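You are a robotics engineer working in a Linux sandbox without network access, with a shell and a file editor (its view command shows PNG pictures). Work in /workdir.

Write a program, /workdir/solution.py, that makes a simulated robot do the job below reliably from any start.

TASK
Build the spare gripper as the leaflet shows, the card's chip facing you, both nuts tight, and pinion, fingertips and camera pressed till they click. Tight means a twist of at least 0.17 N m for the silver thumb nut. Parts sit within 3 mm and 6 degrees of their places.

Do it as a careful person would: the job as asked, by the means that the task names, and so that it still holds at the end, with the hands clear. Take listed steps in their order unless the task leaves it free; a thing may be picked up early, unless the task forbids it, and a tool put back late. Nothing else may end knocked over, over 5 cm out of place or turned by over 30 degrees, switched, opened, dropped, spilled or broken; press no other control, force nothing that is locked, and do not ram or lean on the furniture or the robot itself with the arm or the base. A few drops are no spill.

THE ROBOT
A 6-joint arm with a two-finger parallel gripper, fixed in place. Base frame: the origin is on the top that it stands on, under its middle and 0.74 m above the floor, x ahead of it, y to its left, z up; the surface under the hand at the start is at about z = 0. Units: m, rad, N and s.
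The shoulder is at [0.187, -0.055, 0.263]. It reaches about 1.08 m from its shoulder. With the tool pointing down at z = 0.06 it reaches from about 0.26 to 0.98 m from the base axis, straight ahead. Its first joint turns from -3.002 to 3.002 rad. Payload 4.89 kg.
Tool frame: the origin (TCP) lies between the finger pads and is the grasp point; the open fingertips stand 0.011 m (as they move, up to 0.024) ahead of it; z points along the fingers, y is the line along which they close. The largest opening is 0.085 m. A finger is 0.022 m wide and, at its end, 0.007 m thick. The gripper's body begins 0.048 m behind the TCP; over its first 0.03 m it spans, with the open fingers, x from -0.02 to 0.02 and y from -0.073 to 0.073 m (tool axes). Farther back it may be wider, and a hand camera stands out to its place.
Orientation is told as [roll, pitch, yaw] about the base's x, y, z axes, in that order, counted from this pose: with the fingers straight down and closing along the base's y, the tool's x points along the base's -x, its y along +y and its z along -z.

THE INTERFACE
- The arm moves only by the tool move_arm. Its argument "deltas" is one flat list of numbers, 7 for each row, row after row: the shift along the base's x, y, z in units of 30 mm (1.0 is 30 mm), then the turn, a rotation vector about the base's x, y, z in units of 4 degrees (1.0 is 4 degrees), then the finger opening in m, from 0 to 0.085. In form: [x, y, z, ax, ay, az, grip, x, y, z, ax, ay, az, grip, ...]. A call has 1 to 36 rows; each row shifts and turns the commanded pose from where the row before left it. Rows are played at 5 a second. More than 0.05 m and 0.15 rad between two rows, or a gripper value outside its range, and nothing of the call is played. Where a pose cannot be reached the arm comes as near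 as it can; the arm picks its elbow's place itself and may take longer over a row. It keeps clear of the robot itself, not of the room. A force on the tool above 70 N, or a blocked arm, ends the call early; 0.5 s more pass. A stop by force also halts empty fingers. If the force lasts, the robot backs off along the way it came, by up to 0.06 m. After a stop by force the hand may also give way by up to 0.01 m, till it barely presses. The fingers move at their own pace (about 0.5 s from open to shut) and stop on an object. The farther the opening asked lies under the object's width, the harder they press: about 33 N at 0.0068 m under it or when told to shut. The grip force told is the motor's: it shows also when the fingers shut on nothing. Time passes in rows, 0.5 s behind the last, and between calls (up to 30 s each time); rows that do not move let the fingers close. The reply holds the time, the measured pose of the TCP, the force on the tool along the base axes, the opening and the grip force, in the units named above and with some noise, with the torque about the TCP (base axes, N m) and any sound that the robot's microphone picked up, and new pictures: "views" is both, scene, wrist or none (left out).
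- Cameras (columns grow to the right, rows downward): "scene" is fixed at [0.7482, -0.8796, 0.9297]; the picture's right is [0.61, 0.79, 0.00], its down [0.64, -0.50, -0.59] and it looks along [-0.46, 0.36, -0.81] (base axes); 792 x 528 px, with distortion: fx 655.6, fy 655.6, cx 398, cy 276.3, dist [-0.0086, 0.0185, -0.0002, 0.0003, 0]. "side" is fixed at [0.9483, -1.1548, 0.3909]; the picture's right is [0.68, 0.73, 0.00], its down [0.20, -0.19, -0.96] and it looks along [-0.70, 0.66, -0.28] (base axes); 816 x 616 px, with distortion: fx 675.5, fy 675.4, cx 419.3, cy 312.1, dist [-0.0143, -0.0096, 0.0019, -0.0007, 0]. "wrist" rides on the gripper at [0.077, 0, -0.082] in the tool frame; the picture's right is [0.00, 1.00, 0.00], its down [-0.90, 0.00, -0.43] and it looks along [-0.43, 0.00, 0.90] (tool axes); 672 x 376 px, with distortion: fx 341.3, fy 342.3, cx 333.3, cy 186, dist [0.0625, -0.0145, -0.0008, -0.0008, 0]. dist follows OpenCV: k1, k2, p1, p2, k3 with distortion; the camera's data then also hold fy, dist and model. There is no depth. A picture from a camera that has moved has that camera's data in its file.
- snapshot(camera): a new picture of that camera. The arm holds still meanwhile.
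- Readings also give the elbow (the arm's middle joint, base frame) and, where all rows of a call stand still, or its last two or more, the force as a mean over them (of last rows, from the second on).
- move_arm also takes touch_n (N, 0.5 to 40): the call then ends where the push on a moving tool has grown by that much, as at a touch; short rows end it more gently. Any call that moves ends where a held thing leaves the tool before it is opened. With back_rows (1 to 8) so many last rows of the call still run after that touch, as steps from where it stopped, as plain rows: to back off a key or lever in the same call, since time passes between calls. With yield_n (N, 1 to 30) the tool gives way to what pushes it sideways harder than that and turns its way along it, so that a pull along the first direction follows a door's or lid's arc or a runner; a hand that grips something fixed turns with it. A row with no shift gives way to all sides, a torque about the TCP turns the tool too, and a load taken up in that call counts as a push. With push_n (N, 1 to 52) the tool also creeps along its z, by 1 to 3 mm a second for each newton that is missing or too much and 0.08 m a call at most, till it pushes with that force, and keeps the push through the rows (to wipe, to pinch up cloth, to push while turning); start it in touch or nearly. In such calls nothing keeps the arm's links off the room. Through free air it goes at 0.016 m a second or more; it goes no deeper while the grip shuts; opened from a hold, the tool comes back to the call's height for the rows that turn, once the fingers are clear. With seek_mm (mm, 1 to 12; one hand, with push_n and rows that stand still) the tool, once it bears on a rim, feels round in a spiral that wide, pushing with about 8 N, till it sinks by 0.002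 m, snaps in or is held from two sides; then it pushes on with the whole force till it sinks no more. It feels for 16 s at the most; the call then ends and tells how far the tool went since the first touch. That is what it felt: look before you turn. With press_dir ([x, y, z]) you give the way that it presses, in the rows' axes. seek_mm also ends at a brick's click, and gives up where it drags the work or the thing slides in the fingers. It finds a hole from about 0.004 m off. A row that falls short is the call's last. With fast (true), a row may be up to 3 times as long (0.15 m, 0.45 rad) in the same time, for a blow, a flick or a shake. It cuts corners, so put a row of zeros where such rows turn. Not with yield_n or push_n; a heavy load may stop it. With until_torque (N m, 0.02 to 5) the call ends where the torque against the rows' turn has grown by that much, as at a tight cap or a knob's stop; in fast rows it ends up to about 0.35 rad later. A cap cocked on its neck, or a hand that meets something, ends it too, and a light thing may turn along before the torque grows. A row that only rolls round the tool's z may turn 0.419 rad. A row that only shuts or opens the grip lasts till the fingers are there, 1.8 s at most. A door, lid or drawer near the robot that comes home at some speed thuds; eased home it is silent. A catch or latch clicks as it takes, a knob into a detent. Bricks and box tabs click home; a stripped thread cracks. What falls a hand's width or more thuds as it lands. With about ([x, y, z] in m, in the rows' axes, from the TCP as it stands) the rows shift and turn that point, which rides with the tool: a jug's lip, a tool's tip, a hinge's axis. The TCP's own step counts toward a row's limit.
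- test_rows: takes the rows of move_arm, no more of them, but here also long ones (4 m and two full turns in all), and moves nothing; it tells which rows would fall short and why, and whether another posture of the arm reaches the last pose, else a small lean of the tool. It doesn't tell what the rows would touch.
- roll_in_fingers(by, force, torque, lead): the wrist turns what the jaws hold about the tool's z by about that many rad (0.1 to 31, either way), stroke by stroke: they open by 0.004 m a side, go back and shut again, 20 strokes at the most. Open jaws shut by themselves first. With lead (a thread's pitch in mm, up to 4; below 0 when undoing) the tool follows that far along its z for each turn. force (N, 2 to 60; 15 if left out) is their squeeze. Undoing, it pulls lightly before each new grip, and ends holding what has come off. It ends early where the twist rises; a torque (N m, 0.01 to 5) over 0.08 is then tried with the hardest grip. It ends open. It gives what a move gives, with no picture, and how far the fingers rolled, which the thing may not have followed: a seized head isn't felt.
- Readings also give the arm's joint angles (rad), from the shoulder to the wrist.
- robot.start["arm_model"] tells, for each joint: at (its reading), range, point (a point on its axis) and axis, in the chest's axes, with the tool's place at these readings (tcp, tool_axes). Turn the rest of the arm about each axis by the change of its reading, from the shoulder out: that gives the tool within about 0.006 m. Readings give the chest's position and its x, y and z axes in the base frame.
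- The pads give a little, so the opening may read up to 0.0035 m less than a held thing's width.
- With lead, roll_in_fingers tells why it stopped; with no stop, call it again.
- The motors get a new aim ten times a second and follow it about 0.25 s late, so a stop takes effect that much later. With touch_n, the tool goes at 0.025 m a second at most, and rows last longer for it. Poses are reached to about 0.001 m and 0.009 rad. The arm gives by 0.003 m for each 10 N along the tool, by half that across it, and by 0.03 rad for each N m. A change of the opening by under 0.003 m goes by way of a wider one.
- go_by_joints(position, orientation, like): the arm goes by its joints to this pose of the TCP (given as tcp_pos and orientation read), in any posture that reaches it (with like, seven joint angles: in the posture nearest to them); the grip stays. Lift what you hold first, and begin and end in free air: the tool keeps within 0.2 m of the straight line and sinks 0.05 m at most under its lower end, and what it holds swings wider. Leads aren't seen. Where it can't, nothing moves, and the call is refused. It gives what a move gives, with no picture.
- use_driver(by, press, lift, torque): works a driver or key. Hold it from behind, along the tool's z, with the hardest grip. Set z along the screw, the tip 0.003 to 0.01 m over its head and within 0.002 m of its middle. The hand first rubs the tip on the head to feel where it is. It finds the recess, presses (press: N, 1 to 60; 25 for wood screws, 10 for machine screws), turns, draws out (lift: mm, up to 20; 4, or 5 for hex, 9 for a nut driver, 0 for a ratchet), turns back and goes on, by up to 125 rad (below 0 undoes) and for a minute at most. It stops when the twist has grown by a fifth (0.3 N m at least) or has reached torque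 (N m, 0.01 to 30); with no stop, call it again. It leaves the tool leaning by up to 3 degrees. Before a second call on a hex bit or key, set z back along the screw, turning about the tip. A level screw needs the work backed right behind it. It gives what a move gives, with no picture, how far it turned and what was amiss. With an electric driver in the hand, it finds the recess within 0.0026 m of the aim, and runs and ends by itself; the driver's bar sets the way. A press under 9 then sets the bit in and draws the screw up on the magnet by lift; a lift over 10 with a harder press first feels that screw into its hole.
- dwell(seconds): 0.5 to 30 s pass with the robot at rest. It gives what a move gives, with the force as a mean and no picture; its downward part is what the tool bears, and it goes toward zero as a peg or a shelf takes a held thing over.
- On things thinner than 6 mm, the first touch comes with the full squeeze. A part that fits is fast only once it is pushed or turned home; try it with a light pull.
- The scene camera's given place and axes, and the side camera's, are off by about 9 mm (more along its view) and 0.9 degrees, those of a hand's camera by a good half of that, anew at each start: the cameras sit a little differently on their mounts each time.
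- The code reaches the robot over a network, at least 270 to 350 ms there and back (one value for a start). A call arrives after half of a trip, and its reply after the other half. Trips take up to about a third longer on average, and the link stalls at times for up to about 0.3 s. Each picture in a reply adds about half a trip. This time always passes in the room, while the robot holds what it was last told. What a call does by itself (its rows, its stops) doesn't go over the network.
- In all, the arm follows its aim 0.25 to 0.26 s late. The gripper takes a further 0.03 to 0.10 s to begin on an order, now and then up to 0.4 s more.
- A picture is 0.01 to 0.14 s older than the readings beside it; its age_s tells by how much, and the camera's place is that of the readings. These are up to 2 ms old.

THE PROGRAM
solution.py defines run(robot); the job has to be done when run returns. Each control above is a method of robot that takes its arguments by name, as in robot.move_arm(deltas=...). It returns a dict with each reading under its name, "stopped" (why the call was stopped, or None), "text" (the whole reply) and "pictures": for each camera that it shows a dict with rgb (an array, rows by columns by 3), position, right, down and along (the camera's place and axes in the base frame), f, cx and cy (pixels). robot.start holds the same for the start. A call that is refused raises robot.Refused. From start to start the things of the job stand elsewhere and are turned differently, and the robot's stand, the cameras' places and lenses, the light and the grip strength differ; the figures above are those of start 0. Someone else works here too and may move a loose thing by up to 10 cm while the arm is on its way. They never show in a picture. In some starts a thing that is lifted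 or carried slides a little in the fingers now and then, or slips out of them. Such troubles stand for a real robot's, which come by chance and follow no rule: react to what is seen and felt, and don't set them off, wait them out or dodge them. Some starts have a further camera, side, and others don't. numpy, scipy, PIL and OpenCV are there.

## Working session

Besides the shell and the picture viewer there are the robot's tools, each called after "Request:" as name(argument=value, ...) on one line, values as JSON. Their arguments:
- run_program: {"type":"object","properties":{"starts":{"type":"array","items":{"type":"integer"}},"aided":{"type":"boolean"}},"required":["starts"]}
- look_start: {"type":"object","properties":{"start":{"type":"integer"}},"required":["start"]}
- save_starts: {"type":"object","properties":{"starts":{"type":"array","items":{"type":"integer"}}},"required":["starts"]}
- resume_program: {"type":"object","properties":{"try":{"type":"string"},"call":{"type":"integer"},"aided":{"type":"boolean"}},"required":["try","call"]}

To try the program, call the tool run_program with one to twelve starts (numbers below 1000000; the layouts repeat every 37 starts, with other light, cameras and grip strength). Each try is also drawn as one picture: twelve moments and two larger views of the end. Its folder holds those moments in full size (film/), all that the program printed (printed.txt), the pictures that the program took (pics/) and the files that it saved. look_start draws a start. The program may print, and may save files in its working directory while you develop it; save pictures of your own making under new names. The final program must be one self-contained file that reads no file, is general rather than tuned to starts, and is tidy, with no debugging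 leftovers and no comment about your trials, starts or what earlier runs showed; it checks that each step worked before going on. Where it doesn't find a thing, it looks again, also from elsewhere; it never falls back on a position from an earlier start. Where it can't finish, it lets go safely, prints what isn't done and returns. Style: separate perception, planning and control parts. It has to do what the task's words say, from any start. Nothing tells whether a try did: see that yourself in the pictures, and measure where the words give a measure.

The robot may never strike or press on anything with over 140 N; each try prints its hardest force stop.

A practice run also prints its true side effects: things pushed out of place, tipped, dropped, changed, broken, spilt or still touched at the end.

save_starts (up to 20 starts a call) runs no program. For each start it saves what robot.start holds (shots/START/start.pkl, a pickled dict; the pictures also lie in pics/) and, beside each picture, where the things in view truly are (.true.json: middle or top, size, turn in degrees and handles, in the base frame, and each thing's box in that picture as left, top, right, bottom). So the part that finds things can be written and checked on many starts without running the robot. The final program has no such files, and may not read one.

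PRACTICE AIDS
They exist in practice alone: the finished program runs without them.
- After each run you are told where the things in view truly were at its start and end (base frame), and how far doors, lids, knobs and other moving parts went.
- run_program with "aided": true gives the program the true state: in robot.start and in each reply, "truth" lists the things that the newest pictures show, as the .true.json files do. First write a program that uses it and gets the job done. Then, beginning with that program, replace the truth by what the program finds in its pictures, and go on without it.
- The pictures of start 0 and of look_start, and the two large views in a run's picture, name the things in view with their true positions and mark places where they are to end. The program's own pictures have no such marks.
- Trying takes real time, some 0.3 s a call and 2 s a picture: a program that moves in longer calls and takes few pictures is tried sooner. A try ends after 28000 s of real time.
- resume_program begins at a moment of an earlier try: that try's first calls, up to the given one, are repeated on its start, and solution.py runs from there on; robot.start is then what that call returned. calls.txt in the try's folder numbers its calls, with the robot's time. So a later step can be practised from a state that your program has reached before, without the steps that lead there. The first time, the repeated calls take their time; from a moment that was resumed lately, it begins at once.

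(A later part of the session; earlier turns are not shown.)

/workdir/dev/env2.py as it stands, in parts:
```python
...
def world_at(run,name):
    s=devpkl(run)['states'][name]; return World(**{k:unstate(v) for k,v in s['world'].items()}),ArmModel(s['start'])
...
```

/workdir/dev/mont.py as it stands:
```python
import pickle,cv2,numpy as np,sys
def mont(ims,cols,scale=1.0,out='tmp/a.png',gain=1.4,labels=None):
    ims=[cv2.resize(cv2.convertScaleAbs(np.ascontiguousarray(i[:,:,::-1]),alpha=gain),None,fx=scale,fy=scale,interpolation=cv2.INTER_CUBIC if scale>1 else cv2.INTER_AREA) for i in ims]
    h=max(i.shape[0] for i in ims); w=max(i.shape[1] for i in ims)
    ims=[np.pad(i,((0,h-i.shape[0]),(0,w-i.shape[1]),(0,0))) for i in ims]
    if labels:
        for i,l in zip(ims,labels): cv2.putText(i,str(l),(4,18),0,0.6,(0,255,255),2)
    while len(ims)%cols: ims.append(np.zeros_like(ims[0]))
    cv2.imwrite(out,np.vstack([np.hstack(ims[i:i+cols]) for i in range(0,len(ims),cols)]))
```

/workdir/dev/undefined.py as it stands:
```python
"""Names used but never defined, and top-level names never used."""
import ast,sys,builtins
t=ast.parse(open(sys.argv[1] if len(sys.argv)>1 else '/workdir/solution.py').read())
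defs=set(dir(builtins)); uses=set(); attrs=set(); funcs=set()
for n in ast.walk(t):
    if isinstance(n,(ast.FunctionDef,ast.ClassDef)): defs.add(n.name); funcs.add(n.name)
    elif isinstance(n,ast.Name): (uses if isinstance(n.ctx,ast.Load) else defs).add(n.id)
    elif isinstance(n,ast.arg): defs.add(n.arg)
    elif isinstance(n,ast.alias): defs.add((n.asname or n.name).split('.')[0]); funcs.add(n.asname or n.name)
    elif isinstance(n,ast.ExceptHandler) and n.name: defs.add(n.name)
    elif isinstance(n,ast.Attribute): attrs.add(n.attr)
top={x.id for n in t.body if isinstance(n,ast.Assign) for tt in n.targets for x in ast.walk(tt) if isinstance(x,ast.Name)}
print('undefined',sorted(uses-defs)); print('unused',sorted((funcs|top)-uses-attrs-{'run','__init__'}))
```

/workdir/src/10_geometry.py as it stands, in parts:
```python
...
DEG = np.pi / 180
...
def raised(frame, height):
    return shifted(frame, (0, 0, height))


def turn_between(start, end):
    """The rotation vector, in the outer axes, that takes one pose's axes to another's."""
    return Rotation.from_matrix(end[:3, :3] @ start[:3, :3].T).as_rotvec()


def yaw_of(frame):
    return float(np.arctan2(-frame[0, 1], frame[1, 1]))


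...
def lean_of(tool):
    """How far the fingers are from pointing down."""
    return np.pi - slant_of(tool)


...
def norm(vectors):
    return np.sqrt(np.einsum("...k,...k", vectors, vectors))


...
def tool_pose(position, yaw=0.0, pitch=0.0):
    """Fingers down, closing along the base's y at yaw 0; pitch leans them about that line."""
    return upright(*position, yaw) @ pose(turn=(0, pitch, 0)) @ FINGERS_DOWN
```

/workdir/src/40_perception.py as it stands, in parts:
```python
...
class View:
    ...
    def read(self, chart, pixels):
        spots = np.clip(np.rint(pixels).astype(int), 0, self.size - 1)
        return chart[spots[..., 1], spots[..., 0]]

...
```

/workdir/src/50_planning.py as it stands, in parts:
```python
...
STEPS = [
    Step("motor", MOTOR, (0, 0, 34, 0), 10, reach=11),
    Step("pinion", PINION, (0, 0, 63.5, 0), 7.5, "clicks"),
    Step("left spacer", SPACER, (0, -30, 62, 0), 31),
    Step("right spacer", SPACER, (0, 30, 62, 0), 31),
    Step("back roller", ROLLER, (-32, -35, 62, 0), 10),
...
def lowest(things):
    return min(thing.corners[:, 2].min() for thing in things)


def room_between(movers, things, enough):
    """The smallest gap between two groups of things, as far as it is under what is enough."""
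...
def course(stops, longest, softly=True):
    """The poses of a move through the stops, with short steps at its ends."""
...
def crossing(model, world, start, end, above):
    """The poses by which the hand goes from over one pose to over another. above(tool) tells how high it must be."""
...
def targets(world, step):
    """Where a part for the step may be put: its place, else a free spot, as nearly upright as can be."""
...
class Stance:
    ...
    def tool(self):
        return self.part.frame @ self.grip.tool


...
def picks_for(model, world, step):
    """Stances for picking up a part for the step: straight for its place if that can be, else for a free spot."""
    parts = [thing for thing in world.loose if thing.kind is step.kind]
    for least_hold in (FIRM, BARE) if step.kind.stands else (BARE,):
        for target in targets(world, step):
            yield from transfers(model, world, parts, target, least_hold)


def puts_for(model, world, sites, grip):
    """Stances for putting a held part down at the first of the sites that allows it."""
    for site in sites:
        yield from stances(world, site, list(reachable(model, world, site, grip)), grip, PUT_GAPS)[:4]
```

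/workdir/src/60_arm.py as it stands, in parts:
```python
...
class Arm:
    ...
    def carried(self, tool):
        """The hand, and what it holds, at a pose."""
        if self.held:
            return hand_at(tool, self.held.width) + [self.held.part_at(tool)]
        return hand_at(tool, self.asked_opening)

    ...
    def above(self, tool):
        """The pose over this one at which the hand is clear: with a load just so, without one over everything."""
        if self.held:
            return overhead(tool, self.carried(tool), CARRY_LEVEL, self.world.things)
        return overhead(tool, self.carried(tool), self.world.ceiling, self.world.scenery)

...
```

```bash
cd /workdir && cat src/70_job.py; cat dev/devtail.py dev/env2.py dev/build.py
```

```text
# ======================================================================================
# Control: the job
# ======================================================================================

MOVES_PER_STEP = 24
SEATED = 1.5 * MM  # a part that is felt to stand no higher than this is home
SLIDE_ALLOWED = 1.3 * MM


class Builder:
    """Takes the steps in their order; each is checked, and tried anew where it failed."""

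    def __init__(self, robot):
        self.world = World()
        self.arm = Arm(robot, self.world)
        self.lookout = Lookout(self.arm, self.world, robot.start)
        self.fumbles = 0  # how often, in this step, the fingers have failed to get round a part
        self.misses = 0  # how often the part in the hand has failed to go in
        self.has_slid = False  # the part in the hand has moved between the pads
        self.missing = None  # where to look first for the step's part, if it has gone astray

    def build(self):
        self.lookout.survey()
        for step in STEPS:
            self.mount(step)
        self.inspect()

    def mount(self, step):
        if step.name in self.world.done: return  # DEV
        checkpoint(self, step.name)  # DEV
        self.arm.fastened, self.fumbles, hindrances = False, 0, 0
        for _ in range(MOVES_PER_STEP):
            try:
                if self.arm.held:
                    self.deliver(step)
                elif self.missing is not None:
                    self.find_again(step)
                else:
                    self.fetch(step)
            except Lost as lost:
                trace("LOST", lost.place / MM)  # DEV
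                self.missing = lost.place
            except Hindered as hindered:
                trace("HINDERED", hindered, self.arm.tool[:3, 3] / MM)  # DEV
                self.fumbles, hindrances = self.fumbles + 1, hindrances + 1
                if hindrances > 3:
                    raise
            if step.name in self.world.done:
                return
        raise Trouble(f"the {step.name} would not go into its place")

    # ---- picking up

    def find_again(self, step):
        """Finds a part that has gone astray; it may have fallen into its own place."""
        if norm((self.missing - self.world.goal(step).middle)[:2]) < 0.02:
            self.accept(step, self.views_of(step))
        else:
            self.lookout.search(step.kind, self.missing)
            self.missing = None

    def fetch(self, step):
        """Picks up a part for the step."""
        arm = self.arm
        if not any(thing.kind is step.kind for thing in self.world.loose):
            self.lookout.search(step.kind, apply(self.world.housing.frame, (0.1, 0, 0)))
        picks = (pick for pick in itertools.islice(picks_for(arm.model, self.world, step), 60)
                 if arm.can_travel(pick.tool))
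        picks = list(itertools.islice(picks, 1 + self.fumbles))
        if not picks:
            raise Trouble(f"the {step.kind.name} can't be gripped where it lies")
        pick = picks[-1]
        trace(step.name, "pick", pick.part.middle / MM, "w", pick.grip.width / MM, "yaw", yaw_of(pick.tool) / DEG, "lean", lean_of(pick.tool) / DEG, pick.grip.merit, pick.merit)  # DEV
        try:
            self.grasp(pick)
        except Lost:
            self.world.loose.remove(pick.site.part)
            raise
        self.world.loose.remove(pick.site.part)
        self.misses, self.has_slid = 0, False
        if step.kind in SLOTS and slant_of(arm.part.frame) < 20 * DEG:
            arm.move(shifted(arm.aim, 18 * MM * arm.part.frame[:3, 2]))
        arm.rise(picture=True)

    def sight(self, part, sure):
        """The part as the present picture shows it. It counts as lost if it should be seen and is not."""
        view, things = self.lookout.look(), self.world.things
        seen = refit(part, [view], things)
        mark = support(seen, [view], things, unseen=None)
        trace("  sight", (seen.middle - part.middle) / MM, mark)  # DEV
        keep("sight", view, [seen], things)  # DEV
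        if mark is not None and mark < sure:
            raise Lost(part.middle)
        return seen if mark is not None and mark > 0.35 else part

    def grasp(self, pick):
        """Comes down round a part, looking at it on the way, and closes on it."""
        arm, grip = self.arm, pick.grip
        arm.travel(arm.above(pick.tool), pick.opening, picture=True)
        part = self.sight(pick.part, 0.3)
        hover = part.corners[:, 2].max() + 0.012 - lowest(hand_at(pick.tool, pick.opening))
        for height in (hover, 0.0):
            tool = raised(part.frame @ grip.tool, height)
            if not arm.move(tool, touch_n=6, picture=height > 0) and arm.tool[2, 3] > tool[2, 3] + 1.5 * MM:
                self.fumbles += 1
                arm.rise()
                raise Lost(part.middle)
            if height == 0:
                arm.settle(tool, within=0.7 * MM)
            part = self.sight(part, 0.15)
        arm.set_opening(0.0)
        trace("  closed", arm.opening / MM, arm.force)  # DEV
        if abs(arm.opening - grip.width) > 3.5 * MM:
            self.fumbles += 1
            arm.set_opening(pick.opening)
            raise Lost(part.middle)
        arm.held = grip.as_seen(arm.tool, part)

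    def grip_has_changed(self):
        """Checks in the present picture how the part lies in the hand, and takes note of any change."""
        arm, view = self.arm, self.lookout.look()
        before = arm.held
        slid = find_slid(arm.part, view, arm.held.pivot_at(arm.tool))
        keep("hold", view, [arm.part])  # DEV
        if slid:
            arm.held, self.has_slid = arm.held.as_seen(arm.tool, slid), True
            trace("  SLID", (inverse(arm.held.tool) @ before.tool)[:3, 3] / MM, turn_between(before.tool, arm.held.tool) / DEG, support(slid, [view]))  # DEV
        if arm.held.kind is CARD and chip_is_opposite(arm.part, [view]):
            arm.held = arm.held.turned_round()
            trace("  card turned round")  # DEV
        return arm.held is not before

    # ---- putting down

    def deliver(self, step):
        """Takes the held part to its place; where this grip doesn't allow that, to a free spot for a new grip."""
        arm = self.arm
        self.grip_has_changed()
        sites = list(targets(self.world, step))
        if self.misses >= (1 if self.has_slid else 3) and step.kind.stands:
            sites = sites[1:]
        for put in itertools.islice(puts_for(arm.model, self.world, sites, arm.held), 30):
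            if arm.can_travel(put.tool):
                break
        else:
            raise Trouble(f"the {step.kind.name} can't be put down as it is held")
        trace("  put", "goal" if put.site.step else "BENCH", put.part.frame[2, :3], "yaw", yaw_of(put.tool) / DEG, "lean", lean_of(put.tool) / DEG, put.merit)  # DEV
        arm.travel(arm.above(put.tool), picture=True)
        if self.grip_has_changed():
            return
        if put.site.step:
            self.insert(step, put)
        else:
            self.set_down(put)
            raise Lost(put.part.middle)

    def set_down(self, put):
        arm = self.arm
        if arm.move(raised(put.tool, 4 * MM), touch_n=4):
            arm.lower(SET_DOWN_DROP + 8 * MM, 2)
        arm.ease()
        arm.let_go(3 * MM)
        arm.move(raised(arm.aim, 0.04), touch_n=6)

    def insert(self, step, put):
        """Lines the held part up over its place, presses it home and lets go. It stays held if it won't go in."""
        arm, world = self.arm, self.world
        foot = inverse(arm.held.tool)[:3, 3]
        slide = self.measure_slide(step.side, [self.lookout.look()]) if step.side else np.zeros(3)
        goal = world.goal(step)
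        aside = apply(upright(0, 0, 0, 2.4 * self.misses), (min(self.misses, 1) * 1.5 * MM, 0, 0))
        mouth = shifted(put.tool, slide + aside + (0, 0, (step.depth + 3) * MM))
        arm.move(mouth, touch_n=5)
        arm.settle(mouth, foot)
        if self.grip_has_changed():
            arm.rise(picture=True)
            return
        arm.fastened = False
        if not self.press_home(step, goal):
            self.misses += 1
            arm.ease()
            arm.rise(picture=True)
            return
        arm.ease()
        if step.side:
            self.slide_home(step)
        arm.let_go(PUT_GAPS[0])
        self.missing = goal.middle
        if step.fixing == "screws":
            self.tighten(step, THREAD_LENGTH)
        else:
            arm.move(raised(arm.aim, 0.06), picture=True)
        self.accept(step, [self.lookout.look()])

    def press_home(self, step, goal):
        """Lowers the held part and feels for its place. True if it has gone in."""
        arm = self.arm
        seat = goal.frame[2, 3] + (THREAD_LENGTH if step.fixing == "screws" else 0.0)

        def gap():
            return lowest([arm.part]) - seat if step.kind.reversible else arm.part.frame[2, 3] - seat

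        arm.lower(gap() + 3 * MM, 4)
        trace("  touch", gap() / MM, arm.force, arm.fastened)  # DEV
        for _ in range(4):
            if arm.push(8) < MM or gap() < 0.5 * MM:
                break
        trace("  push", gap() / MM, arm.force, arm.fastened)  # DEV
        if gap() > SEATED:
            arm.push(10, seek_mm=3)
            trace("  seek", gap() / MM, arm.force, arm.fastened, arm.reply["stopped"])  # DEV
        if step.fixing == "clicks" and not arm.fastened and gap() < 4 * MM:
            arm.push(14)
            trace("  harder", gap() / MM, arm.force, arm.fastened)  # DEV
        if gap() < SEATED or arm.fastened:
            return True
        views, things = [self.lookout.look()], self.world.things
        seen = likeliest([arm.part, find_on_seat(goal, step.depth * MM, views, things)], views, things)
        trace("  by sight", (seen.frame[2, 3] - seat) / MM, support(seen, views, things))  # DEV
        keep("pressed", views[0], [seen], things)  # DEV
        return abs(seen.middle[2] - goal.middle[2] - seat + goal.frame[2, 3]) < 2.5 * MM and support(seen, views, things) > 0.55

    def upright_hand(self, step, height, opening):
        """The upright tool pose on the axis of the step's part, with the fingertips this high over its foot."""
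        foot = self.world.goal(step).frame[:3, 3]
        return tool_pose(foot + (0, 0, height + fingertip_lead(opening)), yaw_of(self.arm.aim))

    def tighten(self, step, height):
        """Screws down a nut that stands so high over its seat, till it is tight."""
        arm, width = self.arm, np.ptp(NUT.shape.corners[:, 0])
        seated = self.upright_hand(step, 8 * MM, width)
        tool = raised(seated, height)
        if lean_of(arm.aim) > 3 * DEG or norm(arm.aim[:3, 3] - tool[:3, 3]) > 0.012:
            arm.travel(raised(tool, 0.025), width + 10 * MM)
        arm.move(tool, touch_n=6)
        arm.settle(tool)
        for _ in range(8):
            arm.screw(25, NUT_TORQUE, THREAD_PITCH_MM)
            height = arm.tool[2, 3] - seated[2, 3]
            trace("  screw", (arm.tool - seated)[:3, 3] / MM, arm.force, arm.reply["stopped"])  # DEV
            if arm.fastened and height > 3 * MM:
                arm.screw(-np.pi, NUT_TORQUE, -THREAD_PITCH_MM)
            elif arm.fastened or height < -3 * MM:
                break
        arm.move(raised(arm.aim, 0.06), picture=True)

    def press_on(self, step):
        """Presses a part with the shut fingers till it clicks."""
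        arm = self.arm
        arm.travel(self.upright_hand(step, step.kind.shape.high[2] + 0.015, 0.0), 0.0)
        arm.lower(0.02, 4)
        for force in (15, 25, 35):
            if not arm.fastened:
                arm.push(force)
                trace("  PRESS", force, arm.tool[2, 3] / MM, arm.fastened)  # DEV
        arm.rise()
        if not arm.fastened:
            raise Trouble(f"the {step.name} does not click")

    # ---- checking

    def views_of(self, step):
        return self.lookout.look_round(self.world.goal(step).middle, leans=(0, 15 * DEG))

    def accept(self, step, views):
        """Counts the step as done if its part is seen in its place; else fastens it, or finds where it is."""
        world = self.world
        goal, things = world.goal(step), world.things
        part = find_on_seat(goal, step.depth * MM, views, things)
        mark, height = support(part, views, things), part.frame[2, 3] - goal.frame[2, 3]
        trace("  placed", (part.frame - goal.frame)[:3, 3] / MM, mark, len(views), self.arm.fastened)  # DEV
        for view in views: keep("placed", view, [part], things)  # DEV
        if len(views) == 1 and (mark < 0.45 or height > 2 * MM):
            return
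        if mark < 0.35:
            self.lookout.search(step.kind, goal.middle)
        elif step.fixing == "clicks" and not self.arm.fastened and height < 5 * MM:
            return self.press_on(step)
        elif step.fixing == "screws" and not self.arm.fastened and height < THREAD_LENGTH + 2 * MM:
            return self.tighten(step, height)
        elif step.kind is CARD and chip_is_opposite(part, views, things):
            world.loose.append(part.at(part.frame @ upright(0, 0, 0, np.pi)))
        elif height > 2.5 * MM:
            world.loose.append(part)
        else:
            world.done.append(step.name)
        self.missing = None

    def measure_slide(self, side, views):
        """Notes how far a rack has slid, from what the views show of it and its parts. Returns the change."""
        world, shifts = self.world, []
        things, along = world.things, world.housing.frame[:3, 1]
        for part in world.mounted(side)[:2]:
            pivot = shifted(world.housing.frame, part.middle - world.housing.frame[:3, 3])
            seen = fit(part, views, things, ON_ITS_RUNNER, pivot, reaches=(8, 4, 2, 1.5))
            if support(seen, views, things) > 0.45:
                shifts.append((seen.middle - part.middle) @ along)
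        change = np.mean(shifts) if shifts else 0.0
        world.slides[side] += change
        trace("  slide", side, np.array(shifts) / MM, world.slides[side] / MM)  # DEV
        return change * along

    def slide_home(self, step):
        """Moves the held part, and the rack that it slides with, along the runner to its place."""
        arm, world = self.arm, self.world
        world.slides[step.side] = 0.0
        along = world.housing.frame[:3, 1]
        for _ in range(5):
            way = (world.goal(step).middle - arm.part.middle) @ along
            if abs(way) < 0.4 * MM:
                break
            arm.play([shifted(arm.aim, 0.75 * np.clip(way, -2 * MM, 2 * MM) * along)], touch_n=6)
        trace("  slid home", way / MM, arm.force)  # DEV

    def inspect(self):
        """Looks the gripper over, and sets right a rack that has slid."""
        world = self.world
        checkpoint(self, "inspect")  # DEV
        for attempt in range(3):
            views = self.lookout.look_round(apply(world.housing.frame, (0, 0, 0.1)), 0.24, (-10 * DEG, 0))
            for side in world.slides:
                self.measure_slide(side, views)
            astray = [step for step in STEPS if step.kind is TIP and abs(world.slides[step.side]) > SLIDE_ALLOWED]
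            for view in views: keep("inspect", view, world.things)  # DEV
            if not astray or attempt == 2:
                break
            for step in astray:
                self.nudge(step)
        trace("inspect", [f"{t.kind.name[:4]}{support(fit(t, views, world.things, ON_ITS_SEAT), views, world.things, -1):.2f}" for t in world.mounted()])  # DEV

    def nudge(self, step):
        """Takes hold of a mounted part and slides it, with its rack, to its place."""
        arm, world = self.arm, self.world
        site = next(targets(world, step))
        for pick in itertools.islice(transfers(arm.model, world, [site.part], site, FIRM), 1):
            self.grasp(pick)
            self.slide_home(step)
            arm.let_go(PUT_GAPS[0])
            arm.rise()

    def leave(self):
        """Puts down what is still in the hand, and takes the hand away from the work."""
        arm, world = self.arm, self.world
        if arm.held:
            step = next(step for step in STEPS if step.name not in world.done)
            put = next(puts_for(arm.model, world, list(targets(world, step))[1:], arm.held), None)
            if put:
                arm.travel(arm.above(put.tool))
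                self.set_down(put)
        if world.housing:
            arm.travel(tool_pose(apply(world.housing.frame, (0.12, 0, 0.28)), yaw_of(arm.aim)))


def run(robot):
    builder = Builder(robot)
    for part_of_job in (builder.build, builder.leave):
        try:
            part_of_job()
        except (Trouble, Hindered, Lost) as trouble:
            print("Stopped:", trouble)
    undone = [step.name for step in STEPS if step.name not in builder.world.done]
    print("Not done: " + ", ".join(undone) if undone else "The gripper is built.")


# ---- development harness
import pickle as _pickle, time as _time, base64 as _b64, traceback as _tb
_KEPT=[]; _LINES=[]; _CALLS=[0]; _T0=_time.time(); _SHOW=[]
KINDS={k.name:k for k in (HOUSING,HOLDER,MOTOR,PINION,SPACER,ROLLER,STOP,RACK,COVER,NUT,BRACKET,CARD,FINGER,TIP,CAMERA,LEAFLET)}
def _fmt(x):
    if isinstance(x,(float,np.floating)): return f"{x:.2f}"
    if isinstance(x,(list,tuple,np.ndarray)): return "["+" ".join(_fmt(v) if not isinstance(v,(float,np.floating)) or abs(v)<1 else f"{v:.1f}" for v in x)+"]"
    return str(x)
def trace(*a): _LINES.append(f"{_CALLS[0]:4d} "+" ".join(_fmt(x) for x in a))
_PLAIN=('time','tcp_pos','orientation','force','moment','opening','finger_force','joint angles','elbow','chest position','chest axes','mean force','joints allow','stopped in row','hardest press','stops so far')
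_REPLIES=[]
def trace_reply(r):
    _REPLIES.append((_CALLS[0],{k:v for k,v in r.items() if k not in('pictures',)}))
    ex=[l[:230] for l in r['text'].split('\n') if not l.startswith(_PLAIN) or (l.startswith('stopped in row') and 'as much as was asked' not in l)]
    if ex: trace("     >",*ex)
def _pack(t): return (t.kind.name,t.frame,getattr(t.kind,'opening',None))
def keep(tag,view,things,others=()):
    _KEPT.append(dict(tag=tag,call=getattr(view,'call',_CALLS[0]),picture=view.picture,camera=view.camera,rider=getattr(view,'hand',None),things=[_pack(t) for t in things],others=[_pack(t) for t in others]))
_view_init=View.__init__
def _init(self,picture,riders=(),*a,**k):
    _view_init(self,picture,riders,*a,**k); self.call=_CALLS[0]
    self.picture=dict(picture,rgb=cv2.imencode('.png',picture['rgb'])[1].tobytes())
    self.hand=(riders[0].frame,_REPLIES[-1][1]['opening']) if len(riders) else None
View.__init__=_init
_STATES={}
def _state(v):
    if isinstance(v,Thing): return ('thing',v.kind.name,v.frame.tolist())
    if isinstance(v,np.ndarray): return ('array',v.tolist())
    if isinstance(v,dict): return ('dict',{k:_state(x) for k,x in v.items()})
    if isinstance(v,list): return ('list',[_state(x) for x in v])
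    return ('plain',float(v) if isinstance(v,np.floating) else v)
def _unstate(s):
    if s[0]=='thing': return Thing(KINDS[s[1]],np.array(s[2]))
    if s[0]=='array': return np.array(s[1])
    if s[0]=='dict': return {k:_unstate(x) for k,x in s[1].items()}
    if s[0]=='list': return [_unstate(x) for x in s[1]]
    return s[1]
def checkpoint(b,name):
    _STATES[name]=dict(call=_CALLS[0],world={k:_state(v) for k,v in vars(b.world).items()},lookout={k:_state(getattr(b.lookout,k)) for k in('bench_middle','mount','correction')},arm={k:_state(getattr(b.arm,k)) for k in('aim','doubt','asked_opening')},start=_START[0])
class _Counting:
    def __init__(s,robot): s._r=robot; s.start=robot.start; s.Refused=robot.Refused
    def __getattr__(s,n):
        f=getattr(s._r,n)
        def g(**k):
            _CALLS[0]+=1; return f(**k)
        return g
_START=[None]; _run=run; _RESUME=None; _EXPERIMENT=None
def run(robot):
    robot=_Counting(robot)
    try:
        if _RESUME:
            _CALLS[0]=_RESUME['call']; _START[0]=_RESUME['start']
            def resumed(b,robot):
                robot.start=dict(robot.start,**_RESUME['start'])
                b.world=World(**{k:_unstate(v) for k,v in _RESUME['world'].items()}); b.arm=Arm(robot,b.world)
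                b.lookout=Lookout.__new__(Lookout); b.lookout.arm=b.arm; b.lookout.world=b.world; b.misses=b.fumbles=0; b.has_slid=False; b.missing=None
                for part in('lookout','arm'):
                    for k,v in _RESUME[part].items(): setattr(getattr(b,part),k,_unstate(v))
            Builder.__init__=resumed; Lookout.survey=lambda self:None
        else: _START[0]={k:robot.start[k] for k in('arm_model','chest position')}
        if _EXPERIMENT: _EXPERIMENT(Builder(robot))
        else: _run(robot)
    except Exception:
        trace(_tb.format_exc()); print(_tb.format_exc()[-600:])
    finally:
        trace('real time',_time.time()-_T0,'cpu',_time.process_time(),'rss',__import__('resource').getrusage(0).ru_maxrss//1024)
        open('trace.txt','w').write("\n".join(_LINES)+"\n")
        _pickle.dump(dict(kept=_KEPT,states=_STATES,replies=_REPLIES),open('dev.pkl','wb'))
import sys,pickle,json,glob,time; sys.path.insert(0,'/workdir/dev')
for f in sorted(glob.glob('/workdir/src/*.py')): exec(compile(open(f).read(),f,'exec'))
from mont import mont
np.set_printoptions(precision=1,suppress=True,linewidth=170)
def tool_of(read):
    T=np.eye(4); T[:3,:3]=Rotation.from_euler('xyz',read['orientation']).as_matrix()@FINGERS_DOWN[:3,:3]; T[:3,3]=read['tcp_pos']; return T
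def load(path):
    out=[]
    for d in pickle.load(open(path,'rb')):
        r=d['read']; v=View(d['pictures']['wrist'],[Thing(jaws_at(round(r['opening']*1000)),tool_of(r))]); v.tag=d['tag']; out.append(v)
    return out
def draw(view,things,scale=2,crop=None,gain=1.2,gamma=1.0,others=None,names=False):
    im=(255*(np.clip(view.image,0,255)/255.)**gamma).astype(np.uint8)
    im=cv2.resize(cv2.convertScaleAbs(im,alpha=gain),None,fx=scale,fy=scale,interpolation=cv2.INTER_CUBIC)
    al=[np.zeros((0,2))]
    for t in things:
        _,uv,n=visible_edges(view,t,things if others is None else others); al.append(uv)
        for p in uv: cv2.circle(im,tuple(((p+0.5)*scale*4-2).astype(int)),3,(255,0,255),-1,cv2.LINE_AA,2)
        if names and len(uv): cv2.putText(im,t.kind.name[:6],tuple((uv.max(0)*scale).astype(int)),0,0.5,(255,255,0),1)
    if crop:
        al=np.vstack(al)
        if len(al)==0: return im[:10,:10]
        lo=np.maximum((al.min(0)-crop)*scale,0).astype(int); hi=((al.max(0)+crop)*scale).astype(int); im=im[lo[1]:hi[1],lo[0]:hi[0]]
    return im
NAMES={'gear motor':MOTOR,'teal cover plate':COVER,'blue spacer':SPACER,'steel roller':ROLLER,'red end stop':STOP,'toothed rack':RACK,'orange finger':FINGER,'green circuit card':CARD,'camera bracket':BRACKET,'brass pinion':PINION,'rubber fingertip':TIP}
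def truth(s):
    return [Thing(NAMES[t['name']],upright(*t['centre'][:2],t['foot_top_z'][0],t['yaw']*DEG)) for t in json.load(open(f'/workdir/shots/{s}/pics/000_scene.true.json'))['things']]
KINDS={k.name:k for k in (HOUSING,HOLDER,MOTOR,PINION,SPACER,ROLLER,STOP,RACK,COVER,NUT,BRACKET,CARD,FINGER,TIP,CAMERA,LEAFLET)}
def unstate(s):
    if s[0]=='thing': return Thing(KINDS[s[1]],np.array(s[2]))
    if s[0]=='array': return np.array(s[1])
    if s[0]=='dict': return {k:unstate(x) for k,x in s[1].items()}
    if s[0]=='list': return [unstate(x) for x in s[1]]
    return s[1]
def devpkl(run): return pickle.load(open(f'/workdir/runs/{run}/dev.pkl','rb'))
def kept_view(k):
    p=dict(k['picture'],rgb=cv2.imdecode(np.frombuffer(k['picture']['rgb'],np.uint8),1))
    r=[Thing(jaws_at(round(k['rider'][1]*1000)),k['rider'][0])] if k['rider'] else []
    v=View(p,r); v.camera=k['camera']; v.tag=k['tag']; v.call=k['call']
    v.things=[Thing(KINDS[t[0]],t[1]) for t in k['things']]; v.others=[Thing(KINDS[t[0]],t[1]) for t in k['others']]
    return v
def kept(run,tag=None,lo=0,hi=10**9): return [kept_view(k) for k in devpkl(run)['kept'] if tag in (None,k['tag']) and lo<=k['call']<=hi]
def state(run,name):
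    s=devpkl(run)['states'][name]; return {k:unstate(v) for k,v in s['builder'].items()},ArmModel(s['start'])

def world_at(run,name):
    s=devpkl(run)['states'][name]; return World(**{k:unstate(v) for k,v in s['world'].items()}),ArmModel(s['start'])
def trace(*a): pass
def keep(*a): pass
"""build.py final | dev [run_dir step_name] [-x experiment.py]"""
import sys,glob,pickle,re
a=sys.argv[1:]
src=''.join(open(f).read() for f in sorted(glob.glob('/workdir/src/*.py')))
if a[0]=='final':
    src=''.join(l for l in src.splitlines(True) if not l.rstrip().endswith('# DEV'))
else:
    src+=open('/workdir/dev/devtail.py').read()
    if '-x' in a:
        i=a.index('-x'); src+=open(a[i+1]).read()+'\n_EXPERIMENT=experiment\n'; a=a[:i]
    if len(a)>1:
        st=pickle.load(open(a[1]+'/dev.pkl','rb'))['states'][a[2]]; src+=f'\n_RESUME={st!r}\n'; print('resume at call',st['call'])
compile(src,'solution.py','exec'); open('/workdir/solution.py','w').write(src)
```

```bash
cd /workdir && export OMP_NUM_THREADS=1 OPENBLAS_NUM_THREADS=1 && python3 dev/build.py dev && python3 dev/undefined.py; cat tmp/g6.py; ls dev; cat dev/steps.py
```

```text
undefined []
unused ['ANYHOW', '_SHOW', '__getattr__', '_b64']
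exec(open('dev/env2.py').read())
def world_of(run,name):
    b,model=state(run,name); return World(b['mounted']['housing'],[],loose=b['loose'],scenery=b['scenery']),model
def plan_all(w,model,verbose=True):
  out=[]
  for step in STEPS:
    t0=time.time()
    if not any(t.kind is step.kind for t in w.loose): w.done.append(step.name); out.append(step.name+' absent'); continue
    pick=next(picks_for(model,w,step),None)
    if pick is None: out.append(step.name+' NONE'); w.loose.remove([t for t in w.loose if t.kind is step.kind][0]); w.done.append(step.name); continue
    w.loose.remove(pick.site.part)
    put=next(puts_for(model,w,targets(w,step),pick.grip))
    g=pick.grip; tip=apply(g.tool,(0,0,fingertip_lead(g.width)))*1000
    out.append(f"{step.name:16s} w{g.width*1000:.0f} tip{tip} m{g.merit:.2f} pick y{yaw_of(pick.tool)/DEG:.0f} l{lean_of(pick.tool)/DEG:.0f} {pick.merit:.2f} put {'goal' if put.site.step else 'BENCH'} y{yaw_of(put.tool)/DEG:.0f} {put.merit:.2f} {time.time()-t0:.1f}s")
    w.done.append(step.name)
  return out
if __name__=='__main__' and len(sys.argv)>1:
    w,model=world_of(sys.argv[1],'motor'); print('\n'.join(plan_all(w,model)))
base.py
build.py
devtail.py
env.py
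env2.py
ex1.py
ex2.py
ex3.py
ex4.py
ex5.py
ex6.py
ex7.py
ex8.py
ex_slip.py
fitdims.py
geo.py
mock0.py
mont.py
shape_dev.py
show.py
steps.py
surveytest.py
undefined.py
util.py
view0.py
"""steps.py RUN... : one line per step, and everything unusual"""
import sys,re,glob
for run in sys.argv[1:]:
  for d in sorted(glob.glob('/workdir/runs/'+run)):
    print('==',d.split('/')[-1]); row=''
    try: lines=open(d+'/trace.txt').read().split('\n')
    except OSError: print('no trace'); continue
    for l in lines:
        m=re.match(r' *(\d+) +(.*)',l)
        if not m:
            if l.strip(): print(l[:200])
            continue
        n,t=m.groups(); w=t.split()
        nums=lambda: re.findall(r'-?\d+\.\d+',t)
        if ' pick ' in t:
            if row: print(row)
            v=nums(); name=t.split(' pick')[0]; row=f"{n} {name[0]+name.split()[-1][:7] if ' ' in name else name} w{float(v[3]):.0f} y{float(v[4]):.0f} l{float(v[5]):.0f} s"
        elif w[0]=='sight': row+=(w[-1][1:] if w[-1]!='None' else '-')
        elif w[0]=='closed': pass
        elif w[0]=='put': row+=f" {'' if w[1]=='goal' else 'BENCH'}>y{float(w[w.index('yaw')+1]):.0f}"
        elif w[0] in('touch','push','seek','harder'): row+=f" {w[0][0].upper() if w[0] in('seek','harder') else w[0][0]}{float(w[1]):.1f}"
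        elif w[0]=='placed': v=nums(); row+=f" P{float(v[2]):.1f}/{v[3][1:]}"+('' if w[-2]=='1' else 'x'+w[-2])+('!' if w[-1]=='True' else '')
        elif w[0]=='screw': row+=f" n{float(nums()[2]):.1f}"+('T' if 'rose to the torque' in t else '' if t.endswith('None') else ' '+t[t.rindex(']')+1:][:90])
        elif w[0]=='slide': row+=' sl'+t[t.index('['):].replace(' ',',')
        elif t.startswith('slid home'): row+=f" h{float(w[2]):.1f}"
        elif t.startswith('> fingers rolled') or t=='> heard: snap' or w[0]=='housing': pass
        else:
            if row: print(row)
            row=''; print('  ',n,t[:330])
    if row: print(row)
```

```bash
cd /workdir && export OMP_NUM_THREADS=1 OPENBLAS_NUM_THREADS=1 && cat > tmp/i1.py <<'EOF'
exec(open('dev/env2.py').read())
run=sys.argv[1]
w,model=world_at(run,'motor')
class A(Arm):
    def __init__(s): s.world=w; s.model=model; s.held=None; s.asked_opening=0.085; s.aim=tool_pose((0.3,-0.4,0.3))
arm=A()
def go(target):
    across=crossing(model,w,arm.aim,target,arm.above)
    poses=[step for stops in ([arm.aim, across[0]], across, [across[-1], target]) for step in course(stops, arm.stride, softly=abs(stops[-1]-target).max()<0.01)]
    steps=[(norm(b[:3,3]-a[:3,3]),norm(turn_between(a,b))) for a,b in zip([arm.aim]+poses,poses)]
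    room=min(room_between(arm.carried(p),w.things,0.03) for p in poses[len(poses)//6:-len(poses)//6:2])
    arm.aim=target
    return f"n{len(poses)} max{np.max(steps,0)[0]*1000:.0f}/{np.max(steps,0)[1]:.2f} top{max(lowest(arm.carried(p)) for p in poses)*1000:.0f} room{room*1000:.0f}"
for step in STEPS:
    t0=time.time()
    pick=next(picks_for(model,w,step),None)
    if pick is None: print(step.name,'NONE'); w.loose.remove([t for t in w.loose if t.kind is step.kind][0]); w.done.append(step.name); continue
    t1=time.time()
    arm.asked_opening=pick.opening; a=go(arm.above(pick.tool)); arm.aim=pick.tool
    w.loose.remove(pick.site.part); arm.held=pick.grip
    arm.aim=arm.above(arm.aim)
    put=next(puts_for(model,w,targets(w,step),pick.grip))
    b=go(arm.above(put.tool)); hi=(arm.aim[2,3]-put.tool[2,3])*1000
    arm.held=None; arm.aim=raised(put.tool,0.06)
    print(f"{step.name:16s} w{pick.grip.width*1000:.0f} y{yaw_of(pick.tool)/DEG:.0f} l{lean_of(pick.tool)/DEG:.0f} {'goal' if put.site.step else 'BENCH'} | {a} | {b} over{hi:.0f}/{step.depth} {t1-t0:.1f}s {time.time()-t1:.1f}s")
    w.done.append(step.name)
EOF
timeout 550 python3 tmp/i1.py 020_start3
```

```text
motor            w25 y-75 l0 goal | n27 max40/0.13 top277 room30 | n28 max25/0.00 top101 room10 over39/10 1.4s 1.2s
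pinion           w24 y-75 l0 goal | n21 max39/0.00 top113 room20 | n25 max25/0.00 top105 room10 over19/7.5 2.4s 1.2s
left spacer      w14 y-75 l0 goal | n24 max40/0.00 top125 room20 | n27 max25/0.02 top105 room12 over43/31 3.4s 1.1s
right spacer     w14 y-75 l10 goal | n24 max40/0.04 top123 room21 | n31 max25/0.02 top105 room12 over43/31 5.2s 1.3s
back roller      w16 y-90 l0 goal | n26 max40/0.02 top124 room18 | n28 max25/0.06 top104 room12 over42/10 3.9s 1.1s
front roller     w16 y-90 l10 goal | n26 max40/0.08 top124 room21 | n34 max25/0.04 top106 room12 over44/10 5.1s 1.6s
left end stop    w14 y-60 l0 goal | n24 max40/0.04 top123 room19 | n33 max25/0.03 top105 room12 over22/10 3.9s 1.9s
right end stop   w14 y-45 l0 goal | n23 max40/0.10 top123 room20 | n21 max25/0.07 top84 room11 over22/10 2.4s 1.4s
left rack        w12 y-18 l0 goal | n26 max40/0.10 top123 room20 | n25 max25/0.03 top105 room12 over43/12 0.5s 0.9s
right rack       w12 y-179 l50 goal | n40 max16/0.13 top138 room21 | n51 max17/0.08 top164 room12 over43/12 0.8s 1.9s
cover            w56 y-88 l0 goal | n29 max24/0.13 top142 room17 | n25 max25/0.00 top105 room12 over31/19 0.4s 1.0s
left nut         w24 y-60 l0 goal | n20 max40/0.12 top132 room20 | n22 max25/0.03 top105 room12 over23/11 2.2s 1.6s
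right nut        w24 y-60 l0 goal | n24 max40/0.03 top147 room20 | n25 max25/0.03 top105 room12 over23/11 1.3s 1.9s
bracket          w17 y-85 l10 goal | n22 max40/0.04 top146 room23 | n27 max25/0.01 top109 room12 over30/18 0.3s 1.5s
card             w36 y5 l9 goal | n28 max18/0.13 top141 room17 | n21 max25/0.02 top74 room12 over39/15 0.7s 1.3s
left finger      w20 y-68 l0 goal | n26 max30/0.13 top127 room28 | n28 max25/0.03 top111 room9 over28/16 0.3s 1.7s
right finger     w20 y58 l0 goal | n35 max12/0.13 top178 room20 | n44 max19/0.08 top105 room11 over28/16 0.3s 1.7s
left fingertip   w16 y22 l0 goal | n30 max11/0.13 top178 room20 | n26 max25/0.04 top162 room11 over26/14 0.5s 1.4s
right fingertip  w16 y15 l0 goal | n22 max40/0.04 top201 room20 | n21 max25/0.03 top162 room11 over26/14 0.4s 1.0s
camera           w39 y-21 l30 goal | n24 max40/0.08 top204 room22 | n33 max25/0.02 top171 room11 over22/10 0.8s 1.6s
```

Request:
run_program(starts=[7,12,17,18,29,14])

```text
start 7: the program ran to its end; ended at 925 s after 282 calls; force stops 0; side effects: none; picture: runs/021_start7/film.png
truly, at the start (base frame, m): gear motor middle [0.448, -0.579, 0.019], turned 72.0 degrees; teal cover plate middle [0.316, -0.661, 0.004], turned 83.0 degrees; blue spacer middle [0.465, -0.809, 0.006], turned 90.0 degrees; steel roller middle [0.286, -0.742, 0.005], turned 54.0 degrees; red end stop middle [0.352, -0.269, 0.007], turned 85.0 degrees; toothed rack middle [0.232, -0.753, 0.016], turned 87.0 degrees; orange finger middle [0.355, -0.362, 0.037], turned 90.0 degrees; blue spacer middle [0.326, -0.895, 0.006], turned 60.0 degrees; steel roller middle [0.259, -0.924, 0.005], turned 112.0 degrees; red end stop middle [0.423, -0.103, 0.007], turned 57.0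 degrees; toothed rack middle [0.188, -0.782, 0.016], turned 94.0 degrees; orange finger middle [0.279, -0.221, 0.037], turned 118.0 degrees; green circuit card middle [0.174, -0.272, 0.031], turned 83.0 degrees; camera bracket middle [0.181, -0.198, 0.045], turned 83.0 degrees; brass pinion middle [0.417, -0.695, 0.005], turned 102.0 degrees; rubber fingertip middle [0.313, -0.307, 0.012], turned 127.0 degrees
truly, at the end (base frame, m): gear motor middle [0.269, -0.489, 0.053], turned 58.0 degrees; teal cover plate middle [0.316, -0.661, 0.004], turned 83.0 degrees; blue spacer middle [0.269, -0.52, 0.068], turned 70.0 degrees; steel roller middle [0.238, -0.525, 0.067], turned 55.0 degrees; red end stop middle [0.269, -0.403, 0.069], turned 101.0 degrees; toothed rack middle [0.275, -0.5, 0.078], turned 90.0 degrees; orange finger middle [0.355, -0.362, 0.037], turned 90.0 degrees; blue spacer middle [0.269, -0.46, 0.068], turned 45.0 degrees; steel roller middle [0.302, -0.455, 0.067], turned -173.0 degrees; red end stop middle [0.269, -0.577, 0.069], turned -27.0 degrees; toothed rack middle [0.188, -0.782, 0.016], turned 94.0 degrees; orange finger middle [0.279, -0.221, 0.037], turned 118.0 degrees; green circuit card middle [0.174, -0.272, 0.031], turned 83.0 degrees; camera bracket middle [0.181, -0.198, 0.045], turned 83.0 degrees; brass pinion middle [0.269, -0.489, 0.068], turned 60.0 degrees; rubber fingertip middle [0.313, -0.307, 0.012], turned 127.0 degrees
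Stopped: the rack can't be gripped where it lies
Not done: right rack, cover, left nut, right nut, bracket, card, left finger, right finger, left fingertip, right fingertip, camera

start 12: the program ran to its end; ended at 1748 s after 495 calls; force stops 0; side effects: none; picture: runs/021_start12/film.png
truly, at the start (base frame, m): gear motor middle [0.4, -0.636, 0.019], turned 73.0 degrees; teal cover plate middle [0.329, -0.73, 0.004], turned 96.0 degrees; blue spacer middle [0.332, -0.811, 0.006], turned 67.0 degrees; steel roller middle [0.297, -0.862, 0.005], turned 121.0 degrees; red end stop middle [0.417, -0.272, 0.007], turned 91.0 degrees; toothed rack middle [0.249, -0.767, 0.016], turned 94.0 degrees; orange finger middle [0.248, -0.305, 0.037], turned 65.0 degrees; blue spacer middle [0.441, -0.714, 0.006], turned 83.0 degrees; steel roller middle [0.465, -0.752, 0.005], turned 113.0 degrees; red end stop middle [0.421, -0.156, 0.007], turned 67.0 degrees; toothed rack middle [0.156, -0.692, 0.016], turned 111.0 degrees; orange finger middle [0.239, -0.248, 0.037], turned 90.0 degrees; green circuit card middle [0.179, -0.36, 0.031], turned 67.0 degrees; camera bracket middle [0.21, -0.292, 0.045], turned 67.0 degrees; brass pinion middle [0.456, -0.623, 0.005], turned 110.0 degrees; rubber fingertip middle [0.302, -0.289, 0.012], turned 125.0 degrees
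truly, at the end (base frame, m): gear motor middle [0.27, -0.49, 0.053], turned 58.0 degrees; teal cover plate middle [0.27, -0.49, 0.078], turned 90.0 degrees; blue spacer middle [0.27, -0.46, 0.068], turned 52.0 degrees; steel roller middle [0.302, -0.455, 0.067], turned 166.0 degrees; red end stop middle [0.27, -0.403, 0.069], turned 65.0 degrees; toothed rack middle [0.264, -0.48, 0.078], turned -90.0 degrees; orange finger middle [0.27, -0.427, 0.114], turned -90.0 degrees; blue spacer middle [0.27, -0.52, 0.068], turned 68.0 degrees; steel roller middle [0.238, -0.525, 0.067], turned 144.0 degrees; red end stop middle [0.27, -0.577, 0.069], turned 19.0 degrees; toothed rack middle [0.276, -0.499, 0.078], turned 90.0 degrees; orange finger middle [0.27, -0.552, 0.114], turned 90.0 degrees; green circuit card middle [0.217, -0.49, 0.057], turned 90.0 degrees; camera bracket middle [0.326, -0.49, 0.07], turned 90.0 degrees; brass pinion middle [0.27, -0.49, 0.068], turned 110.0 degrees; rubber fingertip middle [0.27, -0.545, 0.149], turned -90.0 degrees
The gripper is built.

start 17: the program ran to its end; ended at 1511 s after 480 calls; force stops 0; side effects: grip stalk is still touched; picture: runs/021_start17/film.png
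truly, at the start (base frame, m): gear motor middle [0.367, -0.591, 0.018], turned 107.0 degrees; teal cover plate middle [0.348, -0.686, 0.004], turned 116.0 degrees; blue spacer middle [0.469, -0.794, 0.006], turned 102.0 degrees; steel roller middle [0.273, -0.813, 0.004], turned 121.0 degrees; red end stop middle [0.387, -0.265, 0.007], turned 115.0 degrees; toothed rack middle [0.243, -0.695, 0.015], turned 79.0 degrees; orange finger middle [0.234, -0.372, 0.036], turned 94.0 degrees; blue spacer middle [0.299, -0.869, 0.006], turned 85.0 degrees; steel roller middle [0.305, -0.922, 0.004], turned 65.0 degrees; red end stop middle [0.445, -0.219, 0.007], turned 127.0 degrees; toothed rack middle [0.099, -0.738, 0.015], turned 80.0 degrees; orange finger middle [0.286, -0.241, 0.036], turned 98.0 degrees; green circuit card middle [0.169, -0.266, 0.031], turned 92.0 degrees; camera bracket middle [0.166, -0.191, 0.044], turned 92.0 degrees; brass pinion middle [0.315, -0.771, 0.004], turned 81.0 degrees; rubber fingertip middle [0.248, -0.311, 0.012], turned 65.0 degrees
truly, at the end (base frame, m): gear motor middle [0.27, -0.49, 0.052], turned 91.0 degrees; teal cover plate middle [0.27, -0.49, 0.078], turned 90.0 degrees; blue spacer middle [0.27, -0.52, 0.068], turned 87.0 degrees; steel roller middle [0.238, -0.525, 0.066], turned 167.0 degrees; red end stop middle [0.27, -0.403, 0.069], turned 41.0 degrees; toothed rack middle [0.276, -0.5, 0.077], turned 90.0 degrees; orange finger middle [0.234, -0.372, 0.036], turned 94.0 degrees; blue spacer middle [0.27, -0.46, 0.068], turned 84.0 degrees; steel roller middle [0.302, -0.455, 0.066], turned 111.0 degrees; red end stop middle [0.27, -0.577, 0.069], turned 82.0 degrees; toothed rack middle [0.264, -0.48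, 0.077], turned -90.0 degrees; orange finger middle [0.286, -0.241, 0.036], turned 98.0 degrees; green circuit card middle [0.169, -0.266, 0.031], turned 92.0 degrees; camera bracket middle [0.166, -0.191, 0.051], turned 91.0 degrees; brass pinion middle [0.27, -0.49, 0.068], turned 82.0 degrees; rubber fingertip middle [0.248, -0.311, 0.012], turned 65.0 degrees
Stopped: the bracket can't be put down as it is held
Not done: bracket, card, left finger, right finger, left fingertip, right fingertip, camera

start 18: the program ran to its end; ended at 1889 s after 560 calls; force stops 0; side effects: none; picture: runs/021_start18/film.png
truly, at the start (base frame, m): gear motor middle [0.459, -0.674, 0.019], turned 67.0 degrees; teal cover plate middle [0.337, -0.736, 0.004], turned 111.0 degrees; blue spacer middle [0.407, -0.686, 0.006], turned 116.0 degrees; steel roller middle [0.351, -0.848, 0.005], turned 85.0 degrees; red end stop middle [0.476, -0.286, 0.007], turned 122.0 degrees; toothed rack middle [0.244, -0.758, 0.016], turned 95.0 degrees; orange finger middle [0.275, -0.319, 0.037], turned 51.0 degrees; blue spacer middle [0.407, -0.817, 0.006], turned 54.0 degrees; steel roller middle [0.46, -0.887, 0.005], turned 122.0 degrees; red end stop middle [0.351, -0.161, 0.007], turned 119.0 degrees; toothed rack middle [0.158, -0.724, 0.016], turned 73.0 degrees; orange finger middle [0.274, -0.252, 0.037], turned 68.0 degrees; green circuit card middle [0.168, -0.279, 0.031], turned 94.0 degrees; camera bracket middle [0.165, -0.205, 0.045], turned 94.0 degrees; brass pinion middle [0.28, -0.614, 0.005], turned 63.0 degrees; rubber fingertip middle [0.414, -0.328, 0.012], turned 99.0 degrees
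truly, at the end (base frame, m): 
The gripper is built.

start 29: the program ran to its end; ended at 607 s after 158 calls; force stops 0; side effects: none; picture: runs/021_start29/film.png
truly, at the start (base frame, m): gear motor middle [0.412, -0.592, 0.019], turned 107.0 degrees; teal cover plate middle [0.346, -0.693, 0.004], turned 95.0 degrees; blue spacer middle [0.423, -0.736, 0.006], turned 88.0 degrees; steel roller middle [0.387, -0.773, 0.005], turned 111.0 degrees; red end stop middle [0.408, -0.19, 0.007], turned 122.0 degrees; toothed rack middle [0.246, -0.775, 0.016], turned 84.0 degrees; orange finger middle [0.354, -0.422, 0.037], turned 113.0 degrees; blue spacer middle [0.429, -0.9, 0.006], turned 64.0 degrees; steel roller middle [0.313, -0.788, 0.005], turned 123.0 degrees; red end stop middle [0.347, -0.054, 0.007], turned 91.0 degrees; toothed rack middle [0.176, -0.746, 0.016], turned 97.0 degrees; orange finger middle [0.353, -0.372, 0.037], turned 63.0 degrees; green circuit card middle [0.196, -0.314, 0.031], turned 101.0 degrees; camera bracket middle [0.181, -0.24, 0.045], turned 101.0 degrees; brass pinion middle [0.437, -0.687, 0.005], turned 120.0 degrees; rubber fingertip middle [0.265, -0.314, 0.012], turned 64.0 degrees
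truly, at the end (base frame, m): gear motor middle [0.27, -0.49, 0.053], turned 106.0 degrees; teal cover plate middle [0.346, -0.693, 0.004], turned 95.0 degrees; blue spacer middle [0.423, -0.736, 0.006], turned 88.0 degrees; steel roller middle [0.387, -0.773, 0.005], turned 111.0 degrees; red end stop middle [0.408, -0.19, 0.007], turned 122.0 degrees; toothed rack middle [0.246, -0.775, 0.016], turned 84.0 degrees; orange finger middle [0.354, -0.422, 0.037], turned 113.0 degrees; blue spacer middle [0.429, -0.9, 0.006], turned 64.0 degrees; steel roller middle [0.313, -0.788, 0.005], turned 123.0 degrees; red end stop middle [0.347, -0.054, 0.007], turned 91.0 degrees; toothed rack middle [0.176, -0.746, 0.016], turned 97.0 degrees; orange finger middle [0.353, -0.372, 0.037], turned 63.0 degrees; green circuit card middle [0.196, -0.314, 0.031], turned 101.0 degrees; camera bracket middle [0.181, -0.24, 0.045], turned 101.0 degrees; brass pinion middle [0.265, -0.479, 0.067], turned 121.0 degrees; rubber fingertip middle [0.265, -0.314, 0.012], turned 64.0 degrees
Stopped: the pinion was not found
Not done: pinion, left spacer, right spacer, back roller, front roller, left end stop, right end stop, left rack, right rack, cover, left nut, right nut, bracket, card, left finger, right finger, left fingertip, right fingertip, camera

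start 14: the program ran to its end; ended at 2744 s after 657 calls; force stops 0; side effects: none; picture: runs/021_start14/film.png
truly, at the start (base frame, m): gear motor middle [0.463, -0.662, 0.019], turned 96.0 degrees; teal cover plate middle [0.32, -0.714, 0.004], turned 93.0 degrees; blue spacer middle [0.447, -0.733, 0.006], turned 66.0 degrees; steel roller middle [0.33, -0.827, 0.005], turned 102.0 degrees; red end stop middle [0.446, -0.169, 0.007], turned 98.0 degrees; toothed rack middle [0.236, -0.787, 0.016], turned 91.0 degrees; orange finger middle [0.317, -0.388, 0.037], turned 66.0 degrees; blue spacer middle [0.445, -0.837, 0.006], turned 107.0 degrees; steel roller middle [0.412, -0.902, 0.005], turned 103.0 degrees; red end stop middle [0.396, -0.074, 0.007], turned 116.0 degrees; toothed rack middle [0.172, -0.789, 0.016], turned 102.0 degrees; orange finger middle [0.212, -0.352, 0.037], turned 115.0 degrees; green circuit card middle [0.179, -0.26, 0.031], turned 82.0 degrees; camera bracket middle [0.188, -0.186, 0.045], turned 82.0 degrees; brass pinion middle [0.395, -0.747, 0.005], turned 128.0 degrees; rubber fingertip middle [0.387, -0.322, 0.012], turned 81.0 degrees
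truly, at the end (base frame, m): gear motor middle [0.27, -0.49, 0.053], turned 96.0 degrees; teal cover plate middle [0.27, -0.49, 0.078], turned 90.0 degrees; blue spacer middle [0.27, -0.521, 0.068], turned 50.0 degrees; steel roller middle [0.238, -0.525, 0.067], turned 131.0 degrees; red end stop middle [0.27, -0.577, 0.069], turned 52.0 degrees; toothed rack middle [0.276, -0.501, 0.078], turned 90.0 degrees; orange finger middle [0.317, -0.388, 0.037], turned 66.0 degrees; blue spacer middle [0.27, -0.46, 0.068], turned 100.0 degrees; steel roller middle [0.302, -0.455, 0.067], turned 58.0 degrees; red end stop middle [0.27, -0.403, 0.069], turned 71.0 degrees; toothed rack middle [0.264, -0.481, 0.078], turned -90.0 degrees; orange finger middle [0.212, -0.352, 0.037], turned 115.0 degrees; green circuit card middle [0.179, -0.26, 0.031], turned 82.0 degrees; camera bracket middle [0.344, -0.489, 0.036], turned 90.0 degrees; brass pinion middle [0.27, -0.49, 0.068], turned 123.0 degrees; rubber fingertip middle [0.387, -0.322, 0.012], turned 81.0 degrees
Stopped: stopped in row 18: the arm was blocked; the commanded pose is now the measured one
Not done: bracket, card, left finger, right finger, left fingertip, right fingertip, camera
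```

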